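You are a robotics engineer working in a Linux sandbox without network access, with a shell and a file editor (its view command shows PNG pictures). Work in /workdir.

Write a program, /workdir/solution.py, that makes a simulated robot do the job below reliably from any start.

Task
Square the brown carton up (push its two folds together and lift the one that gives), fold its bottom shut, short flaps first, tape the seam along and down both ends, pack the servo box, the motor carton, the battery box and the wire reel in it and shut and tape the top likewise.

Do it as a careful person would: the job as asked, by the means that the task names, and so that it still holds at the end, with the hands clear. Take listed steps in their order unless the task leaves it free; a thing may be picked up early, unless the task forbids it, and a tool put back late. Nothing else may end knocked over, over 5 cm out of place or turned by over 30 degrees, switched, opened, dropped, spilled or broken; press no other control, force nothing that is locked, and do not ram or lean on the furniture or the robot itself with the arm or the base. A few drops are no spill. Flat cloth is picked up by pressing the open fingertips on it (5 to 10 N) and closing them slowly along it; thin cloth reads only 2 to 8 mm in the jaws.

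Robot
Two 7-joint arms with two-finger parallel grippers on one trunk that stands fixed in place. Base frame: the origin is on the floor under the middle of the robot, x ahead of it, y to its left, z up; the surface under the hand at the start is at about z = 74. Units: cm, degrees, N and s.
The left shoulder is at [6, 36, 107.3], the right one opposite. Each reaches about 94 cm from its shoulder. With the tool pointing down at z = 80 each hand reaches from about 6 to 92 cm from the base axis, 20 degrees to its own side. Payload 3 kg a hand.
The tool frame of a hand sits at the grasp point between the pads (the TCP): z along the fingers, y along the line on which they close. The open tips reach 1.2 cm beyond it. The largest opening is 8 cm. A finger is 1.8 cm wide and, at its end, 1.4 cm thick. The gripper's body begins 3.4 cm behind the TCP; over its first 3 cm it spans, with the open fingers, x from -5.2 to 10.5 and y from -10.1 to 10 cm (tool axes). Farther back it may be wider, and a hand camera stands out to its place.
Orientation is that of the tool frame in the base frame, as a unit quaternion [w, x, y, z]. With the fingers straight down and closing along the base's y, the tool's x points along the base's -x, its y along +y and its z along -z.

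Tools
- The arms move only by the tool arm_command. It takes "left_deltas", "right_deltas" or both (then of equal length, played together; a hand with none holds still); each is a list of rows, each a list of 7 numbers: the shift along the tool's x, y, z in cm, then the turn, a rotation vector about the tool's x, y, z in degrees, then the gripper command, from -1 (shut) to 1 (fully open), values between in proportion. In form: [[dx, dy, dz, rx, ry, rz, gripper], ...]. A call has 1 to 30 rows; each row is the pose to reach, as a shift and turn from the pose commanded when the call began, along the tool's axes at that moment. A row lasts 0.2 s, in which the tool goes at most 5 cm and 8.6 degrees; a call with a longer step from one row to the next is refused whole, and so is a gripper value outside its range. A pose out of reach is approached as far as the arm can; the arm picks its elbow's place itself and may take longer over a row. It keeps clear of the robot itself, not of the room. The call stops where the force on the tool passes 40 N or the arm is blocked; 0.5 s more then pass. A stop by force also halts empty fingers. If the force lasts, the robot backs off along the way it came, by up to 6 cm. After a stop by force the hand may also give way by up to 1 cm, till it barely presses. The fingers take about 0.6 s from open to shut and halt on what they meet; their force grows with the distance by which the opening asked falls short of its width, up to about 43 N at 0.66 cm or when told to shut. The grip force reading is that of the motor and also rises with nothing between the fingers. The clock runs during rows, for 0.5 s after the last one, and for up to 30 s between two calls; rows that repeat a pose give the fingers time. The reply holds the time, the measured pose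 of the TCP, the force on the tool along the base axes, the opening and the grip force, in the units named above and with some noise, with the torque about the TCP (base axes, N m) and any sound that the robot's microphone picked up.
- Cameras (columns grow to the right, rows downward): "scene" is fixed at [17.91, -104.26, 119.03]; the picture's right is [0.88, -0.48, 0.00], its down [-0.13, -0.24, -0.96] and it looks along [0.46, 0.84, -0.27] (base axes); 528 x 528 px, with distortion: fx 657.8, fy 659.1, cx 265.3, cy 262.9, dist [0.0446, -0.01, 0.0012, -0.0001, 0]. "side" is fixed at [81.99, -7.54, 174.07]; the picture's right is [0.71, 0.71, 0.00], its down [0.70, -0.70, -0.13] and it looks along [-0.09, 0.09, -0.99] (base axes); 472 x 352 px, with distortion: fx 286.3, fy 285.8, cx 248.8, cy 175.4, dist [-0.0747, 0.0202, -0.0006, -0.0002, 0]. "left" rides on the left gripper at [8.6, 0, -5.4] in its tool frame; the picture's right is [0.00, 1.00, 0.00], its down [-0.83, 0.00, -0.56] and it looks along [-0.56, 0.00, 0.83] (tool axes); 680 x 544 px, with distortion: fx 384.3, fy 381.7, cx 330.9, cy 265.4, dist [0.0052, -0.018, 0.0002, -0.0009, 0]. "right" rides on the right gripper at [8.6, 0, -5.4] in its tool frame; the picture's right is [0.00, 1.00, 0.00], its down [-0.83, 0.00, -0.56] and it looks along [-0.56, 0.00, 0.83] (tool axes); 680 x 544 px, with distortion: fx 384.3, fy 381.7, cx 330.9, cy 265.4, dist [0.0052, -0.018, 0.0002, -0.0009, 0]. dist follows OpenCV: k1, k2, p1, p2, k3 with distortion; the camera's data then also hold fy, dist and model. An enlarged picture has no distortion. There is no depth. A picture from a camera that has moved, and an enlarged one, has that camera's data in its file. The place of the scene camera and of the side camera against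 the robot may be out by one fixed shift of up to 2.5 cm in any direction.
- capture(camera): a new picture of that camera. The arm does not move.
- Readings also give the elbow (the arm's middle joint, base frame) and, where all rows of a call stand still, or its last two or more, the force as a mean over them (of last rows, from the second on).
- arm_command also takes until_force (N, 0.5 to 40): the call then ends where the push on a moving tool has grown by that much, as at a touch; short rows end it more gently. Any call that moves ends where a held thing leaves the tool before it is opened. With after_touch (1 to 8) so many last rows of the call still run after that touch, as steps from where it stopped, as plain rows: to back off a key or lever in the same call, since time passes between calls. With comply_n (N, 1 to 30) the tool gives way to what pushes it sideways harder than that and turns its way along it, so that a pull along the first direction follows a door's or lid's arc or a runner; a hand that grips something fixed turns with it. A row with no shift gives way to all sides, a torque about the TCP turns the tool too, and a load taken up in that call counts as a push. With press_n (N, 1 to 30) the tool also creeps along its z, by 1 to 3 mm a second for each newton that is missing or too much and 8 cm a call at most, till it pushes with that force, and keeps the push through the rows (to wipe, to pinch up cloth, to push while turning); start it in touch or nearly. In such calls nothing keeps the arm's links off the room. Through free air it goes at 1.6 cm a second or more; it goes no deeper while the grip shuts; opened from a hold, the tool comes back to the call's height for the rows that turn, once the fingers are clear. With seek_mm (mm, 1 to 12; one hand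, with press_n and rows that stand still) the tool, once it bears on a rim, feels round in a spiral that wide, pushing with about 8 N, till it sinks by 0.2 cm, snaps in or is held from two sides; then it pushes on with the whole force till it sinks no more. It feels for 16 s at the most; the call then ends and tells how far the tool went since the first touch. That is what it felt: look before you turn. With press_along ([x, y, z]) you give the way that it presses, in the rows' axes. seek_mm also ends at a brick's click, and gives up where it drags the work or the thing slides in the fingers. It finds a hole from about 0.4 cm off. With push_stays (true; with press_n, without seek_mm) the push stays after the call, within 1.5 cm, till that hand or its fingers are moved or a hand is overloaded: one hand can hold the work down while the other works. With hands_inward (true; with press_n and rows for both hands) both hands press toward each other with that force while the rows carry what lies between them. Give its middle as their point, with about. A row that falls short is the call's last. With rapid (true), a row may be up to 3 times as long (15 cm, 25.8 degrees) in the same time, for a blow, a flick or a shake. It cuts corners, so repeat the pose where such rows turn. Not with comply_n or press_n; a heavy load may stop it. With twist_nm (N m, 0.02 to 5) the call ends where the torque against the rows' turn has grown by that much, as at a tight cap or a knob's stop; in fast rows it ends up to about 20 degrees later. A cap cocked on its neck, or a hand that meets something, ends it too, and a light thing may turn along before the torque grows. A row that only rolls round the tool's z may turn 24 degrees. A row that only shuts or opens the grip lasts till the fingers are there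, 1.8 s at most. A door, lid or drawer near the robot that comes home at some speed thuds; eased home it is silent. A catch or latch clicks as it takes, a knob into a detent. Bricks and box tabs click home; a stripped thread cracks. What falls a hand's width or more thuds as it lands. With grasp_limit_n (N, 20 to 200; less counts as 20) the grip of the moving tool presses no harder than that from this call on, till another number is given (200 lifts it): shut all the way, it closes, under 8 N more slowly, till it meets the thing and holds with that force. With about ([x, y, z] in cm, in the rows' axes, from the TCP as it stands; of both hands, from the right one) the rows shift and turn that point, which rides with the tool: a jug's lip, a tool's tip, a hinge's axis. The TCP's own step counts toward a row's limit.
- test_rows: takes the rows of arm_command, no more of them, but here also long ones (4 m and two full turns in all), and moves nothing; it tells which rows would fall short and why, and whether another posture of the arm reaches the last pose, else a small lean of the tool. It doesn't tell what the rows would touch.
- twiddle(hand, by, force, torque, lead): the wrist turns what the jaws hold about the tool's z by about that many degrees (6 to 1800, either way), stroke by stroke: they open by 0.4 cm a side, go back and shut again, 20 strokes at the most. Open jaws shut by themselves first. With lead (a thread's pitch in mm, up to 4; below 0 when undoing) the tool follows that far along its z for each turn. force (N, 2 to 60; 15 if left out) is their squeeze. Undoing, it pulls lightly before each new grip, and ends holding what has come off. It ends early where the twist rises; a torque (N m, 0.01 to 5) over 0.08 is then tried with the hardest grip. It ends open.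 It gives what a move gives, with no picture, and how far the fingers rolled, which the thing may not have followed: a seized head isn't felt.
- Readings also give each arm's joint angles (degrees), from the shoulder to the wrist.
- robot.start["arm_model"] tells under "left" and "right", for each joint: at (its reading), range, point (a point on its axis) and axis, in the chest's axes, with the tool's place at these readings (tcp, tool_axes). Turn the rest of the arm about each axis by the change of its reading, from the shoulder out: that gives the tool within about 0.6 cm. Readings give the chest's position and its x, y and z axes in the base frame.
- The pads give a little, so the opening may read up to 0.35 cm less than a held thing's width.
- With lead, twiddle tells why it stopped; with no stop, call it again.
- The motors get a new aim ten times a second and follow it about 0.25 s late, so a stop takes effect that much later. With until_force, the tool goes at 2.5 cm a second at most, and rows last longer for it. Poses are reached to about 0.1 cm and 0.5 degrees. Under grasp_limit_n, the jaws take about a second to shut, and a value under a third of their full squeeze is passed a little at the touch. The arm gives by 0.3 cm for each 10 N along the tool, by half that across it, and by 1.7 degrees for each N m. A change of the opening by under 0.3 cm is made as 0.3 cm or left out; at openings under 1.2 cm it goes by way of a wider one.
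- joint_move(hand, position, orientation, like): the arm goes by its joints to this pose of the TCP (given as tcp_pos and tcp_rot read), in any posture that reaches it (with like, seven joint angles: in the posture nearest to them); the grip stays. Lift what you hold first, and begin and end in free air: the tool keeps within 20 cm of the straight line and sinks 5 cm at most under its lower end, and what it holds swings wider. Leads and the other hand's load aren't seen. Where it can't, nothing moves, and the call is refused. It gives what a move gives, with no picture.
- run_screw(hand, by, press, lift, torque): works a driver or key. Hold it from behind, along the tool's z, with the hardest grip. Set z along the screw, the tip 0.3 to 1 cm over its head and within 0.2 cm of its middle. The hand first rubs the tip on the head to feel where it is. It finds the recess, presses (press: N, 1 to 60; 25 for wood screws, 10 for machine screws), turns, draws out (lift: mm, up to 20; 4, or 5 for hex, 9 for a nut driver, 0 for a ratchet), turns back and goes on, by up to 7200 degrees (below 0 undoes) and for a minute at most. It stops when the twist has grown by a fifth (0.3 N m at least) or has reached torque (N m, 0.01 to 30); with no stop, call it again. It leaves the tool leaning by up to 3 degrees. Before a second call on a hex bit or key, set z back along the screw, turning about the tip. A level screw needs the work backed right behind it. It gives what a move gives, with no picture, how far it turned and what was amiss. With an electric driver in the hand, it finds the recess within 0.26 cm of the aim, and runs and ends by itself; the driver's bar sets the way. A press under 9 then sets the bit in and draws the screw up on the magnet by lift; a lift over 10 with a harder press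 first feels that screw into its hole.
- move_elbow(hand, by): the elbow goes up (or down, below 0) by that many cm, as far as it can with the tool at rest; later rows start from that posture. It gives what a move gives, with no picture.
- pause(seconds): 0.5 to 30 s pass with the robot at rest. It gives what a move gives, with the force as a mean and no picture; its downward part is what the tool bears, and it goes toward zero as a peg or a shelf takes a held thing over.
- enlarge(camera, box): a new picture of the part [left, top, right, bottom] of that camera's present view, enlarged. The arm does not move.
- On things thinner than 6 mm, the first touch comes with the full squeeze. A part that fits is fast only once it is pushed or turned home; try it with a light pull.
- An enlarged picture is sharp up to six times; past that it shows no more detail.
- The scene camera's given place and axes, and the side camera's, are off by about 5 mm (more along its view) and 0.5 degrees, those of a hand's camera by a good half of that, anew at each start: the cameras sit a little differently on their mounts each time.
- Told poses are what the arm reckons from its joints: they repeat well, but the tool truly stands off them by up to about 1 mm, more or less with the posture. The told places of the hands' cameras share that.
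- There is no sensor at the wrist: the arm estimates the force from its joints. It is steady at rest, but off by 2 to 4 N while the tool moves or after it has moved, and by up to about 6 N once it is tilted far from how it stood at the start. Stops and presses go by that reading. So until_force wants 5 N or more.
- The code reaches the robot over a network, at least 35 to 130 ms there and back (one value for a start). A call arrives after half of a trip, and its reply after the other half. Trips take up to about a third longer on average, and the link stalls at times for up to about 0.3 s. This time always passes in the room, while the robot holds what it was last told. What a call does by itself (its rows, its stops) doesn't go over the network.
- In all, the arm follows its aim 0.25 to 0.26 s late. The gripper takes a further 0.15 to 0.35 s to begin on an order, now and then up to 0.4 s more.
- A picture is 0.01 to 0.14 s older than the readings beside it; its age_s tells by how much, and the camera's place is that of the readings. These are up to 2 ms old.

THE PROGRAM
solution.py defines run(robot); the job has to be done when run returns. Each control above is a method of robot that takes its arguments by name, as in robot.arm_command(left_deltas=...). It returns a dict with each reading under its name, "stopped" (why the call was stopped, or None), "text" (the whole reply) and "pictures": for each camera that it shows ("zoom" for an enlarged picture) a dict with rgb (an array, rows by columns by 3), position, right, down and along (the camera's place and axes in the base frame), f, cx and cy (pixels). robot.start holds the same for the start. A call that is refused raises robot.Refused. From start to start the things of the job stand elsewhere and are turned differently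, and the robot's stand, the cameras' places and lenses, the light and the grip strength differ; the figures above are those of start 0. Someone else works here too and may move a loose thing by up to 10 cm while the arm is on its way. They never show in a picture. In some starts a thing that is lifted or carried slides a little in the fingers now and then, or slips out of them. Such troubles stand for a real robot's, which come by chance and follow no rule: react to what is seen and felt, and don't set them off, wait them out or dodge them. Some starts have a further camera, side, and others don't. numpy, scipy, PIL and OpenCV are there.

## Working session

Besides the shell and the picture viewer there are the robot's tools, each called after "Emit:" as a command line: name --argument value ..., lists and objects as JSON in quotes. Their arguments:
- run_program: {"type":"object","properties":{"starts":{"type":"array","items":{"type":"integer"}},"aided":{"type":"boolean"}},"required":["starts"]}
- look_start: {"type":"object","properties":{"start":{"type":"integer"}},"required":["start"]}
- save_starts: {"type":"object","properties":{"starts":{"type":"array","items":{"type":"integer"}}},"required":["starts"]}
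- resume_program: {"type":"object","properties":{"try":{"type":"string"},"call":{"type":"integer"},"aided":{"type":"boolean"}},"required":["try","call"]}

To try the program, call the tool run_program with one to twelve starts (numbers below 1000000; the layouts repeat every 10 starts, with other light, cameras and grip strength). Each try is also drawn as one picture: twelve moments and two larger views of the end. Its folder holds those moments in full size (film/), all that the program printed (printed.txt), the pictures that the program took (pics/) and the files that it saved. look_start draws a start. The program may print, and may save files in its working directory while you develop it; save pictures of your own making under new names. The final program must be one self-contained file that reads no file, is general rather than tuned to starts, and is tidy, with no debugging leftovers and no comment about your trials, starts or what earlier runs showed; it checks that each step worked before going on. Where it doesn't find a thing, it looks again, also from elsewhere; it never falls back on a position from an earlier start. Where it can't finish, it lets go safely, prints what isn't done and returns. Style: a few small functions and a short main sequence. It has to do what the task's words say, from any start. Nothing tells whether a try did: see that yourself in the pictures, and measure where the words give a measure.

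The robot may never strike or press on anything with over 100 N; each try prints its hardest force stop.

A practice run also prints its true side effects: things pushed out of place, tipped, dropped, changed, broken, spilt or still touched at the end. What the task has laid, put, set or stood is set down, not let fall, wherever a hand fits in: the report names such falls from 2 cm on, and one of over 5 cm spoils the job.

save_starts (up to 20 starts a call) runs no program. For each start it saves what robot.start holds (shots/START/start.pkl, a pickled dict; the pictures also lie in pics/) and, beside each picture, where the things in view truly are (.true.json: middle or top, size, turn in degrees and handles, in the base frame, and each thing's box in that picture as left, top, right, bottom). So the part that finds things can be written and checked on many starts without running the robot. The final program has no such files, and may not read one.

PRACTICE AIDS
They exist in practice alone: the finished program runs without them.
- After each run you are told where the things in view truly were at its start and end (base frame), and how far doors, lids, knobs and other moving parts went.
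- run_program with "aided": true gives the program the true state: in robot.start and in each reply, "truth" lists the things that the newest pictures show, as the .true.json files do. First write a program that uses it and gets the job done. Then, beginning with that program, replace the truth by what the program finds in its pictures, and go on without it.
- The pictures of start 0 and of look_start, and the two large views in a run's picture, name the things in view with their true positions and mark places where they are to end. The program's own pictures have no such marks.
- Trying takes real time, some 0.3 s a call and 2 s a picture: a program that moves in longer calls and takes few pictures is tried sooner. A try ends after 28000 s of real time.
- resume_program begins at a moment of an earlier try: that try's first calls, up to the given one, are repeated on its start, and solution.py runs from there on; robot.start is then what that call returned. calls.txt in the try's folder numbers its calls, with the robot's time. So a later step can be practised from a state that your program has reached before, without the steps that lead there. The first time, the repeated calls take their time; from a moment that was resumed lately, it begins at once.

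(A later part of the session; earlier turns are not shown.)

```bash
cd /workdir && sed -n 1,400p dev/main.py
```

```text
"""Squares up a flat carton, shuts and tapes its bottom, packs four parts and shuts and tapes its top.

Units are cm, degrees and N. Poses are 4 x 4 matrices. The carton's own frame has its origin in the
middle of the walls, x across the seam, y along the seam and z through the tube.
"""
from collections import namedtuple
from contextlib import suppress

import cv2
import numpy as np
from numpy.linalg import inv, norm
from scipy.optimize import minimize
from scipy.spatial.transform import Rotation

X, Y, Z = np.eye(3)
HANDS = ("left", "right")
SIDES = (1, -1)
TABLE = 74.0
TRIES = 5

LONG, SHORT, CARD, FLAP = 22.0, 15.0, 0.35, 7.4
SHORT_HINGE, LONG_HINGE = 4.65, 5.1
TOP = LONG_HINGE + CARD / 2
ON_FLAPS = 12.6
WORK_X, WORK_YAW = 64.5, 70
SHOULDER = {"left": np.array([6, 36, 107.3]), "right": np.array([6, -36, 107.3])}
POSTURE = {"left": [20, 0, 0, 100, 10, 73, -56], "right": [9, -5, 0, 106, 11, 75, -68],
           "pinch": [20, 5, 30, 145, -110, 70, 70]}

TIP, TIP_EDGE, CAMERA = (0, 0, 1.2), (0.9, 0, 1.2), (8.6, 0, -5.4)
STRIP_RIPS = 10
ROLLER, ROLLER_RADIUS, HANDLE = (14.15, -5.05, 0), 1.2, (-3.6, -1.85, 0)

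# Hue range and range of colour strength, after white balance.
LABELLED = {"orange": (45, 80, 0.3, 9), "red": (-15, 25, 0.3, 9), "green": (130, 170, 0.2, 9), "blue": (-160, -100, 0.2, 9)}
COLOURS = {"card": (35, 90, 0.19, 0.6), "gun": (-15, 25, 0.22, 9), **LABELLED}

# The parts go in two stacks. edge: where a part's outer end lies across the carton; bed: the height it
# rests on; grip_tilt and tilt: how far the hand is tilted to take it and to set it down.
Part = namedtuple("Part", "name colour size edge bed grip_tilt tilt")
PARTS = [Part("servo box", "blue", (6.2, 4.4, 3.4), 7.3, 0.8, 10, 22),
         Part("motor carton", "green", (7.2, 4.0, 3.0), -7.4, 0.5, 18, 26),
         Part("battery box", "orange", (6.4, 3.6, 3.2), -6.8, 3.5, 10, 14),
         Part("wire reel", "red", (5.0, 5.0, 3.2), 6.5, 4.2, 10, 14)]


class Stuck(Exception):
    """A step did not work."""


def expect(fine, trouble):
    if not fine:
        raise Stuck(trouble)


# ---------------------------------------------------------------- geometry

def rot(axis, angle):
    return Rotation.from_rotvec(np.multiply(axis, angle), degrees=True).as_matrix()


def rotvec(matrix):
    return Rotation.from_matrix(matrix[:3, :3]).as_rotvec(degrees=True)


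def down(yaw):
    """Fingers straight down; at yaw 0 the camera is on the robot's side and looks ahead."""
    return rot(Z, yaw) @ np.diag([-1.0, 1.0, -1.0])


def pose(position=(0, 0, 0), turn=np.eye(3)):
    matrix = np.eye(4)
    matrix[:3, :3], matrix[:3, 3] = turn, position
    return matrix


def placed(position, turn, point):
    """The pose, turned so, whose own point lies at the position."""
    return pose(position - turn @ point, turn)


def raised(frame, height):
    return pose(height * Z) @ frame


def carried(frame, points):
    return np.asarray(points) @ frame[:3, :3].T + frame[:3, 3]


def blend(a, b, share):
    position = (1 - share) * a[:3, 3] + share * b[:3, 3]
    return pose(position, a[:3, :3] @ rot(rotvec(inv(a) @ b), share))


def apart(a, b):
    """Distance and angle between two poses."""
    return np.array([norm(a[:3, 3] - b[:3, 3]), norm(rotvec(inv(a) @ b))])


def yaw_of(frame):
    return np.degrees(np.arctan2(frame[1, 0], frame[0, 0]))


def in_reach(hand, goal, pivot=TIP):
    """The goal, leant about a point of the tool as far as it takes to bring the wrist within the arm's reach."""
    spot = carried(goal, pivot)
    axis = np.cross(spot - SHOULDER[hand], Z)
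    for angle in np.arange(0, 40, 0.5):
        leant = placed(spot, rot(axis / norm(axis), angle) @ goal[:3, :3], pivot)
        x, y, z = carried(inv(leant), SHOULDER[hand])
        if np.hypot(np.hypot(x, y) - 8.8, z + 21) < 70:
            break
    return leant


# ---------------------------------------------------------------- arms

class Arms:
    """Keeps track of the commanded poses and turns way points into rows."""

    def __init__(self, robot):
        self.robot, self.now, self.sounds = robot, dict(robot.start), []
        self.aim = {hand: self.tcp(hand) for hand in HANDS}
        self.gap = dict.fromkeys(HANDS, 8.0)

    def call(self, control, **arguments):
        try:
            reply = getattr(self.robot, control)(**arguments)
        except self.robot.Refused as refusal:
            raise Stuck(f"{control} was refused: {refusal}")
        self.now.update(reply)
        self.sounds += str(reply.get("heard", "")).split(", ")
        return reply

    def tcp(self, hand):
        turn = Rotation.from_quat(np.roll(self.now[hand + "_tcp_rot"], -1))
        return pose(self.now[hand + "_tcp_pos"], turn.as_matrix())

    def force(self, hand):
        return np.array(self.now[hand + "_force"])

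    def opening(self, hand):
        return self.now[hand + "_finger_gap"]

    def view(self, hand):
        return View(self.call("capture", camera=hand)["pictures"][hand])

    def follow(self, hands, way, gap=None, step=4.0, turn=7.5, **options):
        """Takes the hands along a way: for each point of it, one pose a hand. Tells whether a touch ended it."""
        rows, start = [], [self.aim[hand] for hand in hands]
        for goal, opening in zip(way, np.broadcast_to(gap, len(way))):
            goal = list(map(in_reach, hands, goal))
            count = int(max(np.max(apart(a, b) / (step, turn)) for a, b in zip(start, goal))) + 1
            rows += [[blend(a, b, (i + 1) / count) for a, b in zip(start, goal)] + [opening] for i in range(count)]
            start = goal
        return any(self.play(hands, rows[i:i + 30], options) for i in range(0, len(rows), 30))

    def play(self, hands, rows, options):
        deltas = {hand + "_deltas": [] for hand in hands}
        for *goals, opening in rows:
            for hand, goal in zip(hands, goals):
                self.gap[hand] = self.gap[hand] if opening is None else opening
                shift = inv(self.aim[hand]) @ goal
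                deltas[hand + "_deltas"].append(np.r_[shift[:3, 3], rotvec(shift), self.gap[hand] / 4 - 1].tolist())
        reply = self.call("arm_command", **deltas, **options)
        cut_short = reply["stopped"] or "out of reach" in reply["text"]
        for hand, goal in zip(hands, rows[-1]):
            distance = apart(goal, self.tcp(hand))[0]
            astray = distance > 0.3 + 0.08 * norm(self.force(hand))
            self.aim[hand] = self.tcp(hand) if cut_short or astray else goal
        if reply["stopped"]:
            expect("until_force" in options, reply["stopped"])
            return True
        expect(all(apart(goal, self.aim[hand])[0] < 2 for hand, goal in zip(hands, rows[-1])), "a pose is out of reach")
        return False

    def both(self, *way, **options):
        return self.follow(HANDS, way, **options)

    def move(self, hand, *way, **options):
        return self.follow([hand], [[goal] for goal in way], **options)

    def grip(self, hand, gap, **options):
        self.move(hand, self.aim[hand], gap=gap, **options)

    def settle(self, hand, goal, posture):
        """Goes to the goal by the joints, to end in a known posture."""
        quaternion = np.roll(Rotation.from_matrix(goal[:3, :3]).as_quat(), 1)
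        self.call("joint_move", hand=hand, position=goal[:3, 3].tolist(), orientation=quaternion.tolist(), like=posture)
        self.aim[hand] = goal


# ---------------------------------------------------------------- seeing

class View:
    """A picture of a hand camera, white-balanced and split into hue and colour strength."""

    def __init__(self, picture):
        lens = np.array([[picture["f"], 0, picture["cx"]], [0, picture.get("fy", picture["f"]), picture["cy"]], [0, 0, 1]])
        rgb = cv2.undistort(picture["rgb"], lens, np.array(picture.get("dist", np.zeros(5))))
        red, green, blue = cv2.split(np.log(cv2.GaussianBlur(np.float32(rgb), (0, 0), 1) + 8))
        tint = red - green + 1j * (green - blue)
        grey = abs(tint) < 0.22
        tint -= np.median(tint.real[grey]) + 1j * np.median(tint.imag[grey])
        self.hue, self.strength, self.brightness = np.angle(tint, deg=True), abs(tint), green
        self.eye = np.array(picture["position"])
        self.matrix = lens @ np.array([picture["right"], picture["down"], picture["along"]])

    def mask(self, colour):
        low, high, weak, strong = COLOURS[colour]
        return (low < self.hue) & (self.hue < high) & (weak < self.strength) & (self.strength < strong)

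    def evidence(self, colour, solids):
        """1 where a thing of that colour shows near the solids, 0 on what may hide the carton, -1 elsewhere."""
        shown, coloured = self.mask(colour), self.strength > 0.3
        behind = self.brightness[(cv2.dilate(self.outline(solids), np.ones((51, 51))) > 0) & ~coloured]
        if colour in LABELLED and behind.size:
            shown |= self.brightness > np.percentile(behind, 40) + 0.38
        return np.where(shown, 1, np.where(coloured & (colour == "card"), 0, -1)).astype(np.float32)

    def pixels(self, points):
        rays = (points - self.eye) @ self.matrix.T
        return rays[..., :2] / np.maximum(rays[..., 2:], 1)

    def outline(self, solids):
        """The pixels that these convex solids cover."""
        image = np.zeros(self.hue.shape, np.uint8)
        for solid in solids:
            cv2.fillConvexPoly(image, cv2.convexHull(np.int32(16 * self.pixels(solid))), 1, shift=4)
        return image

    def blob(self, colour, spot, radius):
        """The points, at the height of the spot, of the largest patch of the colour around it."""
        mask = self.mask(colour) if colour == "card" else self.mask(colour) & ~self.mask("card")
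        mask = cv2.morphologyEx(np.uint8(mask), cv2.MORPH_OPEN, np.ones((3, 3)))
        _, labels = cv2.connectedComponents(cv2.dilate(mask, np.ones((11, 11))))
        rays = np.column_stack([columns, rows, np.ones_like(rows)]) @ inv(self.matrix).T
        points = self.eye + rays * (spot[2] - self.eye[2]) / np.minimum(rays[:, 2:], -1e-3)
        near = norm(points - spot, axis=1) < radius
        labels = labels[rows, columns]
        return points[near & (labels == np.bincount(labels[near], minlength=1).argmax())]


def fit(views, colour, shape, guesses, steps):
    """Finds the numbers for which shape(*numbers) covers the colour best. Returns them and the overlap, 0 to 1."""
    evidence = [view.evidence(colour, shape(*guesses[0])) for view in views]
    smooth = [cv2.GaussianBlur(image, (0, 0), 1.5) for image in evidence]

    def misfit(scaled):
        solids = shape(*scaled * steps)
        return -sum(cv2.sumElems(image * view.outline(solids))[0] for view, image in zip(views, smooth))

    best = min(np.divide(guesses, steps), key=misfit)
    for size in (2, -1, 0.5):
        for axis in np.eye(len(steps)):
            best = min((best + jump * axis for jump in (0, -1, 1, -3, 3, -6, 6)), key=misfit)
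        simplex = best + size * np.eye(len(steps) + 1, len(steps), -1)
        best = minimize(misfit, best, method="Nelder-Mead",
                        options={"initial_simplex": simplex, "xatol": 0.03, "fatol": np.inf}).x
    shared = either = 1
    for view, image in zip(views, evidence):
        inside = view.outline(shape(*best * steps))
        around = cv2.dilate(inside, np.ones((31, 31))) > inside
        shared += np.sum((image > 0) & (inside > 0))
        either += np.sum((image != 0) & (inside > 0)) + np.sum((image > 0) & around)
    return best * steps, shared / (either + 200)


def block(size, middle=(0, 0, 0)):
    return middle + np.array([(x, y, z) for x in SIDES for y in SIDES for z in SIDES]) * size / 2


def drum(size, middle=(0, 0, 0)):
    ring = np.exp(2j * np.pi * np.arange(24) / 24)
    return middle + np.array([(p.real, p.imag, z) for p in ring for z in SIDES]) * size / 2


def carton_shape(corner, lower=0, shorts=0, left=0, right=0):
    """The carton's twelve panels, given the angle of its corners and how far the lower and the upper flaps are folded in."""
    along, across = LONG / 2 * Y, SHORT / 2 * rot(Z, corner - 90) @ X
    walls = [(along, -across, SHORT_HINGE, shorts), (-along, across, SHORT_HINGE, shorts),
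             (across, along, LONG_HINGE, left), (-across, -along, LONG_HINGE, right)]
    panels, low = [], np.radians(lower)
    for middle, edge, hinge, high in walls:
        out, high = np.cross(edge, Z) / norm(edge), np.radians(high)
        profile = middle + out * CARD / 2 + [-hinge * Z - FLAP * (np.cos(low) * Z + np.sin(low) * out), -hinge * Z,
                                             hinge * Z, hinge * Z + FLAP * (np.cos(high) * Z - np.sin(high) * out)]
        for i, inset in enumerate((0.5, 0, 0.5)):
            half = edge * (1 - inset / norm(edge))
            panels.append(np.vstack([profile[i:i + 2] + half, profile[i:i + 2] - half]))
    return np.array(panels)


def viewpoint(hand, target, distance, tilt):
    """A pose in which the hand's camera, facing inward, has the target in the clear upper part of its picture."""
    focus = CAMERA + distance * rot(Y, -21) @ Z
    return in_reach(hand, placed(target, down(-75 if hand == "left" else 75) @ rot(Y, tilt), focus), focus)


# ---------------------------------------------------------------- finding

Carton = namedtuple("Carton", "frame corner shorts longs views")


def rest(arms, place):
    """Takes the hands to where their cameras see the place from both sides."""
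    homes = [viewpoint(hand, place + 8 * Z, 51, -12) for hand in HANDS]
    if any(apart(home, arms.aim[hand]).max() > 0.01 for hand, home in zip(HANDS, homes)):
        arms.both(homes, gap=8)
        for hand, home in zip(HANDS, homes):
            arms.settle(hand, home, POSTURE[hand])


def find_carton(arms, place, shape, guesses, steps):
    """Fits shape(x, y, ...) to the carton; where it does not fit, looks again from elsewhere."""
    for shift in (0, 10, -10):
        spot = place + shift * Y
        rest(arms, spot)
        views = [arms.view(hand) for hand in HANDS]
        points = np.vstack([view.blob("card", spot + 6 * Z, 32) for view in views])
        if len(points) > 5000:
            x, y, _ = points.mean(axis=0)
            numbers, overlap = fit(views, "card", shape, [(x, y, *guess) for guess in guesses], (1, 1, *steps))
            if overlap > 0.88:
                return numbers, views
    raise Stuck("the carton is not seen lying or standing as it should")


def lying_shape(corner):
    """The carton on a long wall, flat or open, in a frame on the table under its middle, x along the tube."""
    height = CARD + SHORT / 2 * abs(np.sin(np.radians(corner)))
    return carried(pose(height * Z, rot(Y, -90)), carton_shape(corner))


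def find_lying(arms, place):
    def shape(x, y, yaw, corner):
        return carried(pose((x, y, TABLE), rot(Z, yaw)), lying_shape(corner))

    guesses = [(yaw, corner) for yaw in range(-30, 31, 15) for corner in (3, 45, 90)]
    (x, y, yaw, corner), views = find_carton(arms, place, shape, guesses, (3, 4))
    return Carton(pose((x, y, TABLE), rot(Z, yaw)), corner, 0, 0, views)


def find_standing(arms, place, height):
    """The carton upright with its middle at that height: on its open flaps, or on its shut bottom."""
    def shape(x, y, yaw, corner, *upper):
        frame = pose((x, y, TABLE + height), rot(Z, yaw))
        return carried(frame, carton_shape(corner, 0 if height == ON_FLAPS else 90, *np.minimum(upper, 90)))

    flaps = [(0, 0), (80, 0), (80, 50), (0, -65), (80, -65)]
    guesses = [(WORK_YAW + yaw, 90, shorts, longs, longs) for yaw in (-20, 0, 20) for shorts, longs in flaps]
    (x, y, yaw, corner, shorts, *longs), views = find_carton(arms, place, shape, guesses, (3, 3, 8, 8, 8))
    return Carton(pose((x, y, TABLE + height), rot(Z, yaw)), corner, shorts, longs, views)


def find_thing(arms, hand, name, colour, solids, spots, distance):
    """Searches round the spots, at their height, in turn and takes a last look from right above the thing."""
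    for spot in np.array(spots):
        def shape(x, y, turn):
            return [carried(pose((x, y, spot[2]), rot(Z, turn)), solid) for solid in solids]

        for height in (45, distance, distance, distance):
            arms.move(hand, viewpoint(hand, spot, height, 17), gap=8)
            view = arms.view(hand)
            points = view.blob(colour, spot, height / 2)
            if len(points) < 100:
                break
            guesses = [(*(points.mean(axis=0) - rot(Z, turn) @ solid.mean(axis=0))[:2], turn)
                       for solid in solids for turn in range(-180, 180, 10)]
            (x, y, turn), overlap = fit([view], colour, shape, guesses, (0.5, 0.5, 5))
            if height == distance and overlap > 0.6 and norm((x, y) - spot[:2]) < 2.5:
                return pose((x, y, spot[2]), rot(Z, turn))
            spot = np.array([x, y, spot[2]])
    raise Stuck(f"the {name} is not found")


def expect_unmoved(arms, hands, name, colour, solids, frame):
    """A last look from close by, since somebody may have moved the thing meanwhile."""
    def shape(x, y):
        return [carried(frame, solid) + (x, y, 0) for solid in solids]

    shift, overlap = fit([arms.view(hand) for hand in hands], colour, shape, [(0, 0)], (0.4, 0.4))
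    expect(overlap > 0.4 and norm(shift) < 1.2, f"the {name} has been moved")


def in_hand(arms, hand, colour, solids, guess):
    """The pose of a held thing in the tool's frame: it can slide and pitch between the pads."""
    def slid(x, z, pitch):
        return pose((x, 0, z), rot(Y, pitch)) @ guess

    def shape(*numbers):
        return [carried(arms.tcp(hand) @ slid(*numbers), solid) for solid in solids]

    numbers, overlap = fit([arms.view(hand)], colour, shape, [(0, 0, 0)], (0.3, 0.3, 3))
    return slid(*numbers)


def gun_solids():
    """The red pieces of the tape gun: its handle and the face of its hub."""
```

```bash
cd /workdir && sed -n 400,900p dev/main.py
```

```text
    """The red pieces of the tape gun: its handle and the face of its hub."""
    return [block((13, 2.1, 3.1), (-8.8, -1.85, 0)), drum((7.3, 7.3, 0), (3.7, 0.85, 2.45))]


def find_gun(arms):
    spots = [(x, y, TABLE + 2.9) for x, y in ((72, -38), (66, -55), (72, -22))]
    return find_thing(arms, "right", "tape gun", "gun", gun_solids(), spots, 32)


def part_solid(part):
    return (drum if part.name == "wire reel" else block)(part.size)


def find_part(arms, part):
    spots = [(x, y, TABLE + 0.4 + part.size[2] / 2) for x, y in ((74, 32), (62, 42), (72, 12), (62, 18))]
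    return find_thing(arms, "left", part.name, part.colour, [part_solid(part)], spots, 22)


def choose_place(arms):
    """A spot on the table that leaves the hands room between the tape gun and the parts."""
    clear_of_gun = find_gun(arms)[1, 3] + 30
    clear_of_parts = min(find_part(arms, part)[1, 3] for part in PARTS) - 28
    return np.array([WORK_X, min(max(-6, clear_of_gun), clear_of_parts), TABLE])


# ---------------------------------------------------------------- squaring the carton up

def bring(arms, place):
    """Slides the flat carton to the place under the fingertips of both hands."""
    def hands(frame, lift):
        return [frame @ placed((-1, y, z + lift), down(0), TIP) for y, z in ((14, 0.55), (-9.5, 0.8))]

    carton, goal = find_lying(arms, place), pose(place - 3 * X)
    if carton.corner > 15 or all(apart(carton.frame, goal) < (1.5, 5)):
        return True
    arms.both(hands(carton.frame, 12), hands(carton.frame, 2), gap=4)
    arms.both(*[hands(blend(carton.frame, goal, share), 0) for share in np.linspace(0, 1, 6)], step=0.6)
    arms.both(hands(goal, 12))


def drawn_in(corner):
    """Where the middle of the lower long wall is kept while the carton opens."""
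    return np.interp(corner, (20, 75), (SHORT / 2, 0))


def on_folds(frame, corner, squeeze, rock=None, lift=None):
    """Both hands with a fingertip's edge in the two folds, when the carton is open by that corner angle.

    The carton is rocked up about the lower crease between the folds and drawn to the right as it opens.
    """
    rock = np.interp(corner, (30, 90, 145), (0, 30, 42)) if rock is None else rock
    lift = np.interp(corner, (8, 30), (0.05, 0.8)) if lift is None else lift
    crease = np.array([0, drawn_in(corner) - LONG / 2, CARD + lift])
    left, right = crease + LONG * rot(X, rock) @ Y, crease - SHORT * rot(X, rock - corner) @ Y
    inward = squeeze * (right - left) / norm(right - left)
    left_tilt = np.interp(corner - rock, (10, 45, 60, 103), (12, 25, 38, 75))
    right_tilt = np.interp(corner, (10, 60), (20, 35))
    return [frame @ placed(left + inward, rot(X, -left_tilt) @ down(90), TIP_EDGE),
            frame @ placed(right - inward, rot(X, right_tilt) @ down(-90), TIP_EDGE)]


def square_up(arms, place):
    """Pushes the two folds together, lifts the right one and bends the creases past square until they stay."""
    def squeeze(corner):
        return np.interp(corner, (10, 30, 90), (0.9, 0.55, 0.35))

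    def opened(corners):
        return [on_folds(frame, corner, squeeze(corner)) for corner in corners]

    carton = find_lying(arms, place)
    if abs(carton.corner - 90) < 20:
        return True
    start = carton.corner if carton.corner > 8 else 2
    frame = carton.frame @ pose((SHORT / 2 * np.cos(np.radians(start)) - drawn_in(start)) * Y)
    beside = on_folds(frame, start, -0.8, 0, 0.05)
    arms.both([raised(hand, 16) for hand in beside], [raised(hand, 3) for hand in beside], gap=4)
    expect_unmoved(arms, HANDS, "carton", "card", lying_shape(start), carton.frame)
    arms.both(beside, step=1.5)
    arms.both(on_folds(frame, start, squeeze(start), 0, 0.05), step=0.3)
    arms.both(*opened(np.linspace(start, 132, 23)[1:]), step=1)
    arms.call("pause", seconds=15)
    way_back = zip(np.interp(range(11), (0, 5, 10), (105, 105, 88)), np.interp(range(11), (0, 5, 10), (33, 15, 6)))
    arms.both(*opened(np.linspace(132, 105, 6)[1:]), *[on_folds(frame, a, 0.3, rock, 0.2) for a, rock in way_back], step=0.8)
    left, right = arms.aim["left"], arms.aim["right"]
    clear = [pose(frame[:3, :3] @ (0, 2.5, 0)) @ left, pose(frame[:3, :3] @ (0, -2, 1.5)) @ right]
    arms.both(clear, step=0.6)
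    arms.both([pose(clear[0][:3, 3] + (0, 3, 26), down(60)), pose(clear[1][:3, 3] + (0, -3, 14), down(-60))])


def stand_up(arms, place):
    """Pinches the upper long flap and stands the tube on its top flaps."""
    tube = find_lying(arms, place)
    lean = SHORT / 2 * rot(X, tube.corner - 90) @ Z
    lying = tube.frame @ pose((0, 0, CARD + lean[2]), rot(Y, -90))
    pinch = pose((lean[2] + CARD / 2, -lean[1], 10.4), down(90))
    upright = pose(place + ON_FLAPS * Z)
    turned = upright @ pose(turn=rot(Z, WORK_YAW - 180))
    start = lying @ pinch
    arms.move("left", pose((56, 30, TABLE + 40), down(-45)))
    arms.settle("right", raised(start @ pose(-7 * Z), 15), POSTURE["pinch"])
    arms.move("right", start @ pose(-6 * Z), gap=4)
    arms.move("right", start, step=2)
    arms.grip("right", 0, grasp_limit_n=200)
    expect(0.05 < arms.opening("right") < 0.8, "the flap is not in the fingers")
    shares = np.linspace(0, 1, 9)
    arms.move("right", raised(start, 2),
              *[raised(blend(lying, upright, s), 7 * np.sin(np.pi * (0.85 * s + 0.1)) + 2 * s) @ pinch for s in shares],
              *[raised(blend(upright, turned, s), 2) @ pinch for s in shares], step=2, turn=6)
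    arms.move("right", raised(turned, -0.3) @ pinch, until_force=5)
    arms.grip("right", 4)
    arms.move("right", raised(arms.aim["right"], 9))
    find_standing(arms, place, ON_FLAPS)
    return True


# ---------------------------------------------------------------- folding

def on_flap(out, angle, radius, off):
    """A point at that radius on the upper flap that faces out, folded in by the angle, and so far off its outside."""
    half, hinge = (LONG / 2, SHORT_HINGE) if out[1] else (SHORT / 2, LONG_HINGE)
    sine, cosine = np.sin(np.radians(angle)), np.cos(np.radians(angle))
    return out * (half + CARD / 2 - radius * sine + off * cosine) + Z * (hinge + radius * cosine + off * sine)


def fold_shorts(arms, place, height):
    """One finger of each hand bends a short flap far in, so that it springs back to level."""
    def gap(angle):
        return np.interp(angle, (-15, 60), (2, 8))

    def hands(angle, radius, lift=0):
        tilt = np.interp(angle, (30, 70), (0, 8))
        return [carton.frame @ placed(on_flap(side * Y, angle, radius, 0.95) + lift * Z,
                                      rot(X, -side * tilt) @ down(90 + 90 * side), (0, gap(angle) / 2 + 0.7, 0.5))
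                for side in SIDES]

    carton = find_standing(arms, place, height)
    if carton.shorts > 20:
        return True
    angles = np.linspace(-15, 148, 17)
    arms.both(hands(-15, 5.5, 8), hands(-15, 5.5), gap=2)
    arms.both(*[hands(a, np.interp(a, (40, 110, 148), (5.5, 4.2, 3.6))) for a in angles], gap=gap(angles), step=1.2)
    arms.call("pause", seconds=5)
    arms.both(*[hands(a, 3.6) for a in np.linspace(148, 70, 5)], hands(70, 3.6, 10), step=2)


def at_long(frame, side, point, tilt):
    """A hand, camera outward and tilted so, with its fingertips at the point, mirrored to its own side."""
    return frame @ placed(point * (side, 1, 1), rot(Y, side * tilt) @ down(90 + 90 * side), (0, 0, 0.3))


def fold_longs(arms, place, height):
    """Folds both long flaps down and holds them there, so that they spring back only to a low roof.

    Spread flaps would shove the light carton about, so the left one goes first and then holds it down.
    """
    def hands(angles, shift=0):
        return [at_long(carton.frame, side, on_flap(X, a, np.interp(a, (-70, -40, 30, 80), (7.5, 6, 6, 4.6)), 1.2) + shift,
                        np.interp(a, (-60, -12, 0, 70), (28, 8, 8, 28))) for side, a in zip(SIDES, angles)]

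    carton = find_standing(arms, place, height)
    if min(carton.longs) > 38:
        return True
    start = np.full(2, min(*carton.longs, 0) - 14)
    stages = [(-15, -22), (30, -22), (60, -35), (85, -50), (97, -50), (97, 70)] if start[0] < -45 else []
    stages = [start, *stages, (93, 93)]
    arms.both(hands(start, 3 * X + 9 * Z), hands(start), gap=5)
    for a, b in zip(stages, stages[1:]):
        arms.both(*map(hands, np.linspace(a, b, int(np.abs(np.subtract(a, b)).max() / 8) + 2)[1:]), step=1.2)
    arms.call("pause", seconds=8)
    arms.both(*[hands((a, a)) for a in (70, 50, 30)], hands((20, 20), 8 * (X + Z)), step=2)


def spread_longs(arms, place):
    """Bends the long top flaps outward, so that a hand can go down into the carton."""
    def hands(angle, radius, lift=0):
        point = on_flap(X, angle, radius, -1.2) + lift * Z
        return [at_long(carton.frame, side, point, np.interp(angle, (-90, 0), (-5, 12))) for side in SIDES]

    carton = find_standing(arms, place, TOP)
    if max(carton.longs) < -55:
        return True
    arms.both(hands(8, 6.3, 9), gap=5)
    arms.both(hands(8, 6.3), step=2)
    arms.both(*[hands(a, np.interp(a, (-80, -20), (5.5, 6.3))) for a in np.linspace(8, -116, 15)], step=1.2)
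    arms.call("pause", seconds=5)
    arms.both(*[hands(a, 5.5) for a in (-90, -65, -40)], hands(-40, 5.5, 10), step=2)


def turn_over(arms, place):
    """Takes the carton by its long walls between the fingertips of both hands and rolls it onto its bottom."""
    def hands(frame, tilt, across, lift=0):
        edge = 0.9 * np.sign(tilt)
        return [raised(frame @ placed((side * across, 0, -edge - 1), np.column_stack([-Z, -side * Y, -side * X])
                                      @ rot(Y, -tilt), (edge, 0, 1.2)), lift) for side in SIDES]

    def rolled(share):
        aloft = blend(raised(start, 6.5), pose(place + (ON_FLAPS + 6.5) * Z, rot(Z, WORK_YAW)), share)
        return hands(aloft @ pose(turn=rot(X, 180 * share)), 26 * share - 13, 7.2)

    start = find_standing(arms, place, ON_FLAPS).frame
    end = pose(place + TOP * Z, rot(Z, WORK_YAW) @ rot(X, 180))
    arms.both(hands(start, -60, 20, 14), hands(start, -28, 11), hands(start, -13, 9.3), gap=8)
    arms.both(hands(start, -13, 7.2), step=0.5)
    arms.both(rolled(0), step=1.5)
    arms.both(*[rolled(share) for share in np.linspace(0, 1, 25)])
    arms.both(hands(end, 13, 7.2, 1.7), step=1.5)
    arms.both(hands(end, 13, 7.2), step=0.5)
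    arms.both(hands(end, 13, 10, 0.2), step=1)
    arms.both(hands(end, 60, 18, 19), [pose(place + (-4, 22 * side, 36), down(0)) for side in SIDES])
    find_standing(arms, place, TOP)
    return True


# ---------------------------------------------------------------- taping

def with_roller(frame, along, height, lean):
    """The right hand's pose that has the gun's roller over the seam's line, so high above the carton's top."""
    turn = rot(X, -lean) @ np.column_stack([-Z, -Y, -X])
    return frame @ placed((0, along, TOP + height), turn, ROLLER) @ pose(HANDLE, down(0))


def feel_wall(arms, frame, side, height, lean):
    """Creeps up to an end wall until the roller presses on it. Returns where along the seam that is."""
    free = None
    for along in side * (LONG / 2 + CARD + ROLLER_RADIUS - np.arange(-1.2, 2.1, 0.3)):
        arms.move("right", with_roller(frame, along, height, lean), step=0.5)
        push = side * arms.force("right") @ frame[:3, 1]
        free = push if free is None else min(free, push)
        if push - free > 4.5:
            return along
    raise Stuck("the roller does not meet the end wall")


def lay_tape(arms, frame):
    """Runs the gun up the far end, along the seam and down the near end, while the left hand holds the flaps."""
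    def run_gun(*way, **options):
        arms.move("right", *[with_roller(frame, *point) for point in way], **options)

    def on_seam(height):
        return frame @ placed((0, 5, TOP + height), rot(X, -20) @ down(-90), TIP_EDGE)

    def on_side(across, height):
        return frame @ placed((across, 0, TOP + height), rot(Y, 40) @ down(180), TIP_EDGE)

    arms.move("left", on_seam(10), on_seam(6), gap=8)
    arms.move("left", on_seam(2.5), on_seam(-0.5), gap=(8, 6), step=1)
    run_gun((-14.5, -4.55, -22), step=2)
    far = feel_wall(arms, frame, -1, -4.55, -22)
    run_gun((far, -1.5, -22), (far - 0.3, 0, -22), (far + 0.2, 1.1, -22), (-10, 0.9, -22), (-7, 0.8, -22), step=0.5)
    arms.move("left", on_seam(5), blend(on_seam(6), on_side(12, 6), 0.6), on_side(10, 5), on_side(5.5, 2))
    arms.move("left", on_side(5.5, -0.6), step=1)
    run_gun((-2, 0.8, -12), (11, 0.8, -8), (14.2, 0.8, 0), step=1)
    run_gun((14.2, 0.3, 60), (14.2, -1.6, 62), step=1, turn=5)
    near = feel_wall(arms, frame, 1, -1.6, 62)
    run_gun((near, -4.15, 62), step=0.5)
    run_gun((near + 0.2, -4.15, 38), step=0.5, turn=3)
    run_gun((16, -4, 40), step=1)
    arms.move("left", on_side(5.5, 5), on_side(20, 10))
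    run_gun((16, 0, 15))


def take_gun(arms):
    """Grips the gun's handle where it lies. Returns the hand's pose there."""
    gun = find_gun(arms)
    hold = gun @ pose(HANDLE, down(0))
    arms.move("right", raised(hold, 14), raised(hold, 7), gap=6)
    expect_unmoved(arms, ["right"], "tape gun", "gun", gun_solids(), gun)
    expect(not arms.move("right", hold, until_force=15), "the way to the gun's handle is blocked")
    arms.grip("right", 0, grasp_limit_n=200)
    expect(abs(arms.opening("right") - 2.2) < 0.5, "the gun's handle is not in the fingers")
    return hold


def tape(arms, place, height):
    """Tapes the upper seam and lays the gun back."""
    frame = find_standing(arms, place, height).frame
    hold = take_gun(arms)
    in_hand(arms, "right", "gun", gun_solids()[:1], inv(pose(HANDLE, down(0))))
    lifted, upended = pose((-2, 0, 14)) @ hold, pose((64, -38, TABLE + 34), with_roller(frame, 0, 0, 0)[:3, :3])
    over_far = with_roller(frame, -16, 3, -10)
    arms.move("right", lifted, step=2)
    try:
        arms.move("right", upended, over_far @ pose(-15 * Z), over_far)
        in_hand(arms, "right", "gun", gun_solids()[:1], inv(pose(HANDLE, down(0))))
        arms.sounds.clear()
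        lay_tape(arms, frame)
        in_hand(arms, "right", "gun", gun_solids()[:1], inv(pose(HANDLE, down(0))))
    finally:
        above = raised(arms.aim["right"], 4)
        arms.move("right", above, pose((above[0, 3], -32, above[2, 3]), above[:3, :3]), upended, lifted, raised(hold, 3))
        arms.move("right", raised(hold, -0.2), until_force=8)
        arms.grip("right", 6)
        arms.move("right", raised(hold, 15))
    carton = find_standing(arms, place, height)
    strip = max(len(view.blob("orange", carried(carton.frame, TOP * Z), 9)) for view in carton.views)
    print("TAPE", strip, arms.sounds.count("rip"), arms.sounds.count("snap"), carton.longs)
    expect(min(carton.longs) > 70, "the tape does not hold the flaps")
    expect(arms.sounds.count("rip") >= STRIP_RIPS and "snap" in arms.sounds, "the tape did not run out to both ends")
    return True


# ---------------------------------------------------------------- packing

def grasp_pose(part, frame):
    """The left hand's pose on a part, across its width."""
    out = frame[:3, 3] - SHOULDER["left"]
    bearing = np.degrees(np.arctan2(out[1], out[0]))
    least = bearing + np.interp(norm(out[:2]), (60, 68), (-135, -185))
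    yaw = bearing - 90 if part.name == "wire reel" else least + (yaw_of(frame) - least) % 180
    turn = down(yaw) @ rot(Y, part.grip_tilt)
    return in_reach("left", pose(frame[:3, 3] + (part.size[2] / 2 - 0.3) * Z, turn))


def take_part(arms, part):
    """Grips a part where it lies. Returns the hand's pose there and the part's corners in the hand's frame."""
    frame = find_part(arms, part)
    grasp = grasp_pose(part, frame)
    arms.move("left", raised(grasp, 12), raised(grasp, 5), gap=part.size[1] + 2.2)
    expect_unmoved(arms, ["left"], part.name, part.colour, [part_solid(part)], frame)
    expect(not arms.move("left", grasp, until_force=10), f"the way to the {part.name} is blocked")
    arms.grip("left", 0, grasp_limit_n=20)
    expect(arms.opening("left") > 2.5, f"the {part.name} is not in the fingers")
    pitch = rot(Y, -np.degrees(np.arcsin(grasp[2, 0])))
    return grasp, pose(pitch @ Z * (part.size[2] / 2 - 0.3), pitch)


def set_down(arms, goal):
    """Lowers the left hand's part until it bears, and lets go."""
    arms.move("left", raised(goal, -0.8), until_force=6)
    arms.grip("left", arms.opening("left") + 1.5)


def pack(arms, place, part):
    """Puts a part in its place in the carton, flush with a long wall."""
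    def off_bed(outward, height):
        return pose(carton.frame[:3, :3] @ (side * outward, 0, height)) @ bed

    carton, side = find_standing(arms, place, TOP), np.sign(part.edge)
    spot = carried(carton.frame, (part.edge - side * part.size[0] / 2, 0, part.bed + part.size[2] - TOP))
    if any(len(view.blob(part.colour, spot, 6)) > 150 for view in carton.views):
        return True
    grasp, held = take_part(arms, part)
    in_hand(arms, "left", part.colour, [part_solid(part)], held)
    turn = down(90 + 90 * side) @ rot(Y, part.tilt)
    corners = carried(held, part_solid(part)) @ turn.T
    bed = carton.frame @ pose((part.edge - side * np.max(side * corners[:, 0]), 0, part.bed - TOP - corners[:, 2].min()), turn)
    aside = pose(carton.frame[:3, 3] + (-4, 26, 20), down(-60))
    arms.move("left", raised(grasp, 10), aside, off_bed(-2, 18))
    in_hand(arms, "left", part.colour, [part_solid(part)], held)
    if arms.move("left", off_bed(-1.5, 4.8), off_bed(0.3, 4.5), off_bed(0, 4), until_force=10):
        arms.move("left", off_bed(-2, 18), aside, raised(grasp, 10), raised(grasp, 3))
        set_down(arms, grasp)
        raise Stuck("the way into the carton is blocked")
    set_down(arms, bed)
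    arms.move("left", off_bed(-1, 5), off_bed(-2, 18), step=2)


# ---------------------------------------------------------------- the job

def withdraw(arms):
    """Lets go and takes the hands back, up and apart."""
    for hand, side in zip(HANDS, SIDES):
        arms.aim[hand] = arms.tcp(hand)
        back = arms.aim[hand] @ pose(-2 * Z)
        with suppress(Stuck):
            arms.grip(hand, min(arms.opening(hand) + 2, 8))
            arms.move(hand, back, raised(back, max(0, TABLE + 36 - back[2, 3])), step=2)
        with suppress(Stuck):
            arms.settle(hand, pose((56, 30 * side, TABLE + 42), down(-45 * side)), POSTURE[hand])


def carry_out(arms, name, step, *details):
    """Repeats a step until it reports what it has seen done."""
    for _ in range(TRIES):
        try:
            result = step(arms, *details)
            if result is not None:
                return result
        except Stuck as trouble:
            print(f"{name}: {trouble}")
            withdraw(arms)
    raise Stuck(name)


def run(robot):
    arms = Arms(robot)
    steps = [("bring the carton within reach", bring), ("square the carton up", square_up), ("stand it bottom up", stand_up),
             ("fold the short bottom flaps", fold_shorts, ON_FLAPS), ("fold the long bottom flaps", fold_longs, ON_FLAPS),
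             ("tape the bottom", tape, ON_FLAPS), ("turn the carton over", turn_over), ("spread the long top flaps", spread_longs),
             *[(f"pack the {part.name}", pack, part) for part in PARTS],
             ("fold the short top flaps", fold_shorts, TOP), ("fold the long top flaps", fold_longs, TOP),
             ("tape the top", tape, TOP)]
    try:
        place = carry_out(arms, "find the tape gun and the parts", choose_place)
        while steps:
            name, step, *details = steps[0]
            print("==", name)
            carry_out(arms, name, step, place, *details)
            steps.pop(0)
        print("Done: the carton is packed and taped.")
    except Stuck:
        withdraw(arms)
        print("Not done:", "; ".join(name for name, *_ in steps))
```

```bash
cd /workdir && cat dev/wrap.py && cat dev/harness.py && cat dev/mk2.sh && ./dev/mk2.sh && tail -5 solution.py
```

```text
# ================================================================ DEV WRAPPER
import os, sys, pickle, inspect, time
np.set_printoptions(precision=2, suppress=True, linewidth=200)
_call = Arms.call
_N = [0]
def _where():
    skip = ('call', '_logged', '_where', 'play', 'follow', 'both', 'move', 'grip', '<genexpr>', '<listcomp>', 'settle', 'run_gun', 'view')
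    f = sys._getframe(1)
    while f.f_code.co_name in skip: f = f.f_back
    return f'{f.f_code.co_name}:{f.f_lineno}'
def _logged(self, control, **kw):
    _N[0] += 1
    r = _call(self, control, **kw)
    if control in ('capture', 'enlarge'): return r
    hs = [h for h in HANDS if h + '_deltas' in kw or kw.get('hand') == h] or HANDS
    extra = [l for l in ('stopped', 'heard') if r.get(l)]
    words = [w for w in ('out of reach', 'leant', 'left the', 'slid', 'slipp', 'fell short') if w in r['text']]
    print(f"  #{_N[0]} t{r['time_s']:.0f} {_where()} {control if control != 'arm_command' else ''}",
          *[f"{h[0]}{np.round(r[h + '_tcp_pos'], 1)} F{np.round(r[h + '_force']).astype(int)} g{r[h + '_finger_gap']}" for h in hs],
          *[f'{k}={r[k]}' for k in extra], *(['TEXT:', [l for l in r['text'].split('\n') if any(w in l for w in words)]] if words else []))
    return r
Arms.call = _logged
def _truth(arms):
    if 'truth' not in arms.robot.start: return {}
    r = arms.call('capture', camera='scene')
    return {t['name']: t for t in r.get('truth', [])}
_fit = fit
_K = [0]
def fit(views, colour, shape, guesses, steps):
    t = time.process_time()
    numbers, overlap = _fit(views, colour, shape, guesses, steps)
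    _K[0] += 1
    print(f'  fit{_K[0]} {colour} {numbers} overlap {overlap:.3f} ({time.process_time() - t:.1f}s)')
    tiles = []
    for v in views:
        im = v.rgb.copy()
        for m, c in ((np.uint8(v.mask(colour)), (0, 255, 255)), (v.outline(shape(*numbers)), (255, 0, 255))):
            cv2.drawContours(im, cv2.findContours(m, cv2.RETR_LIST, cv2.CHAIN_APPROX_NONE)[0], -1, c, 1)
        tiles.append(im)
    cv2.imwrite(f'fit{_K[0]:03d}.jpg', np.hstack(tiles)[..., ::-1])
    return numbers, overlap
_vinit = View.__init__
def _vi(self, picture):
    _vinit(self, picture)
    lens = np.array([[picture["f"], 0, picture["cx"]], [0, picture.get("fy", picture["f"]), picture["cy"]], [0, 0, 1]])
    self.rgb = cv2.undistort(picture["rgb"], lens, np.array(picture.get("dist", np.zeros(5))))
View.__init__ = _vi
_fs, _fl, _ft = find_standing, find_lying, find_thing
def _walls(T):
    ks = ['brown carton' + k for k in ('', ' back wall', ' left wall', ' right wall')]
    if not all(k in T for k in ks): return None
    w = np.array([T[k]['centre'] for k in ks]); d = w[2] - w[3]; e = w[0] - w[1]
    return w.mean(0), d, e
def find_standing(arms, *a, **k):
    c = _fs(arms, *a, **k); w = _walls(_truth(arms))
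    if w:
        yaw = (np.degrees(np.arctan2(w[1][1], w[1][0])) - 90 - yaw_of(c.frame) + 90) % 180 - 90
        print('   ERR standing', c.frame[:3, :3].T @ (c.frame[:3, 3] - w[0]), f'yaw {-yaw:.1f} true corner {np.degrees(np.arccos(w[1] @ w[2] / norm(w[1]) / norm(w[2]))):.1f}')
    return c
def find_lying(arms, *a, **k):
    c = _fl(arms, *a, **k); T = _truth(arms); w = _walls(T)
    if w: print('   ERR lying', (c.frame[:3, 3] - w[0])[:2], f"yaw {yaw_of(c.frame) - T['brown carton']['yaw'] - 90:.1f} true corner {np.degrees(np.arccos(abs(w[1] @ w[2]) / norm(w[1]) / norm(w[2]))):.1f} z {w[0][2]:.2f}")
    return c
def find_thing(arms, hand, name, *a, **k):
    f = _ft(arms, hand, name, *a, **k); T = _truth(arms); t = T.get(name) or T.get('red ' + name)
    if t: print('   ERR', name, f[:3, :3].T @ (f[:3, 3] - t['centre']), f"yaw {(yaw_of(f) - t['yaw'] + 90) % 180 - 90:.1f}")
    return f

_ih = in_hand
def in_hand(arms, hand, colour, solids, guess):
    f = _ih(arms, hand, colour, solids, guess); T = _truth(arms)
    name = {'gun': 'red tape gun', **{p.colour: p.name for p in PARTS}}[colour]
    if name in T: print('   HELD', name, 'true', carried(inv(arms.tcp(hand)), T[name]['centre']), 'seen', f[:3, 3], 'guess', guess[:3, 3], 'tilt', T[name].get('tilt'))
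    return f
_seen = {}
_tr = _truth
def _truth(arms):
    T = _tr(arms)
    for n in ['red tape gun', 'spares tray', 'teal t-shirt'] + [p.name for p in PARTS]:
        if n in T:
            c = np.array(T[n]['centre'])
            if n in _seen and norm(c - _seen[n]) > .7: print('   MOVED', n, _seen[n], '->', c, T[n].get('yaw'), T[n].get('tilt'))
            _seen[n] = c
    return T
# keep the reply short: details go to a file
_run0 = run
def run(robot):
    out = sys.stdout
    class Tee:
        f = open('detail.txt', 'w')
        def write(s, t): s.f.write(t); s.f.flush()
        def flush(s): pass
    sys.stdout = Tee()
    try: _run0(robot)
    finally:
        sys.stdout = out
        L = [l for l in open('detail.txt') if not l.startswith(('  ', '=='))]
        print(''.join(L)[-700:])

class Recorder:
    def __init__(s, robot, old):
        s._r = robot; s._old = old; s._log = [old[0] if old else ('start', {}, robot.start)]
        s.start = s._log[0][2]; s.Refused = robot.Refused; s._out = sys.stdout
        if len(old) > 1: sys.stdout = open('replayed.txt', 'w')
    def __getattr__(s, name):
        def f(**kw):
            i = len(s._log)
            if i < len(s._old):
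                n, k, r = s._old[i]
                assert n == name, ('replay differs', i, n, name)
                if name == 'arm_command':
                    for key in ('left_deltas', 'right_deltas'):
                        if (key in k) != (key in kw) or key in k and np.abs(np.array(k[key][-1])-kw[key][-1]).max() > .3: print('replay rows differ at', i, file=s._out)
                if i == len(s._old)-1: sys.stdout = s._out
            else:
                try: r = getattr(s._r, name)(**kw)
                except s.Refused as e: r = ('refused', str(e))
            s._log.append((name, kw, r))
            if isinstance(r, tuple): raise s.Refused(r[1])
            return r
        return f
_run = run
def run(robot):
    old = pickle.load(open(f'../{RESUME[0]}/log.pkl', 'rb'))[:RESUME[1]+1] if RESUME else []
    rec = Recorder(robot, old)
    try: _run(rec)
    finally:
        sys.stdout = rec._out
        pickle.dump(rec._log, open('log.pkl', 'wb'))
#!/bin/bash
# dev/mk2.sh [try call]
cd /workdir
R=None; [ -n "$1" ] && R="('$1', $2)"
{ cat dev/main.py dev/wrap.py $EXTRA; echo "RESUME = $R"; cat dev/harness.py; } > solution.py
python3 -m py_compile solution.py
    rec = Recorder(robot, old)
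    try: _run(rec)
    finally:
        sys.stdout = rec._out
        pickle.dump(rec._log, open('log.pkl', 'wb'))
```

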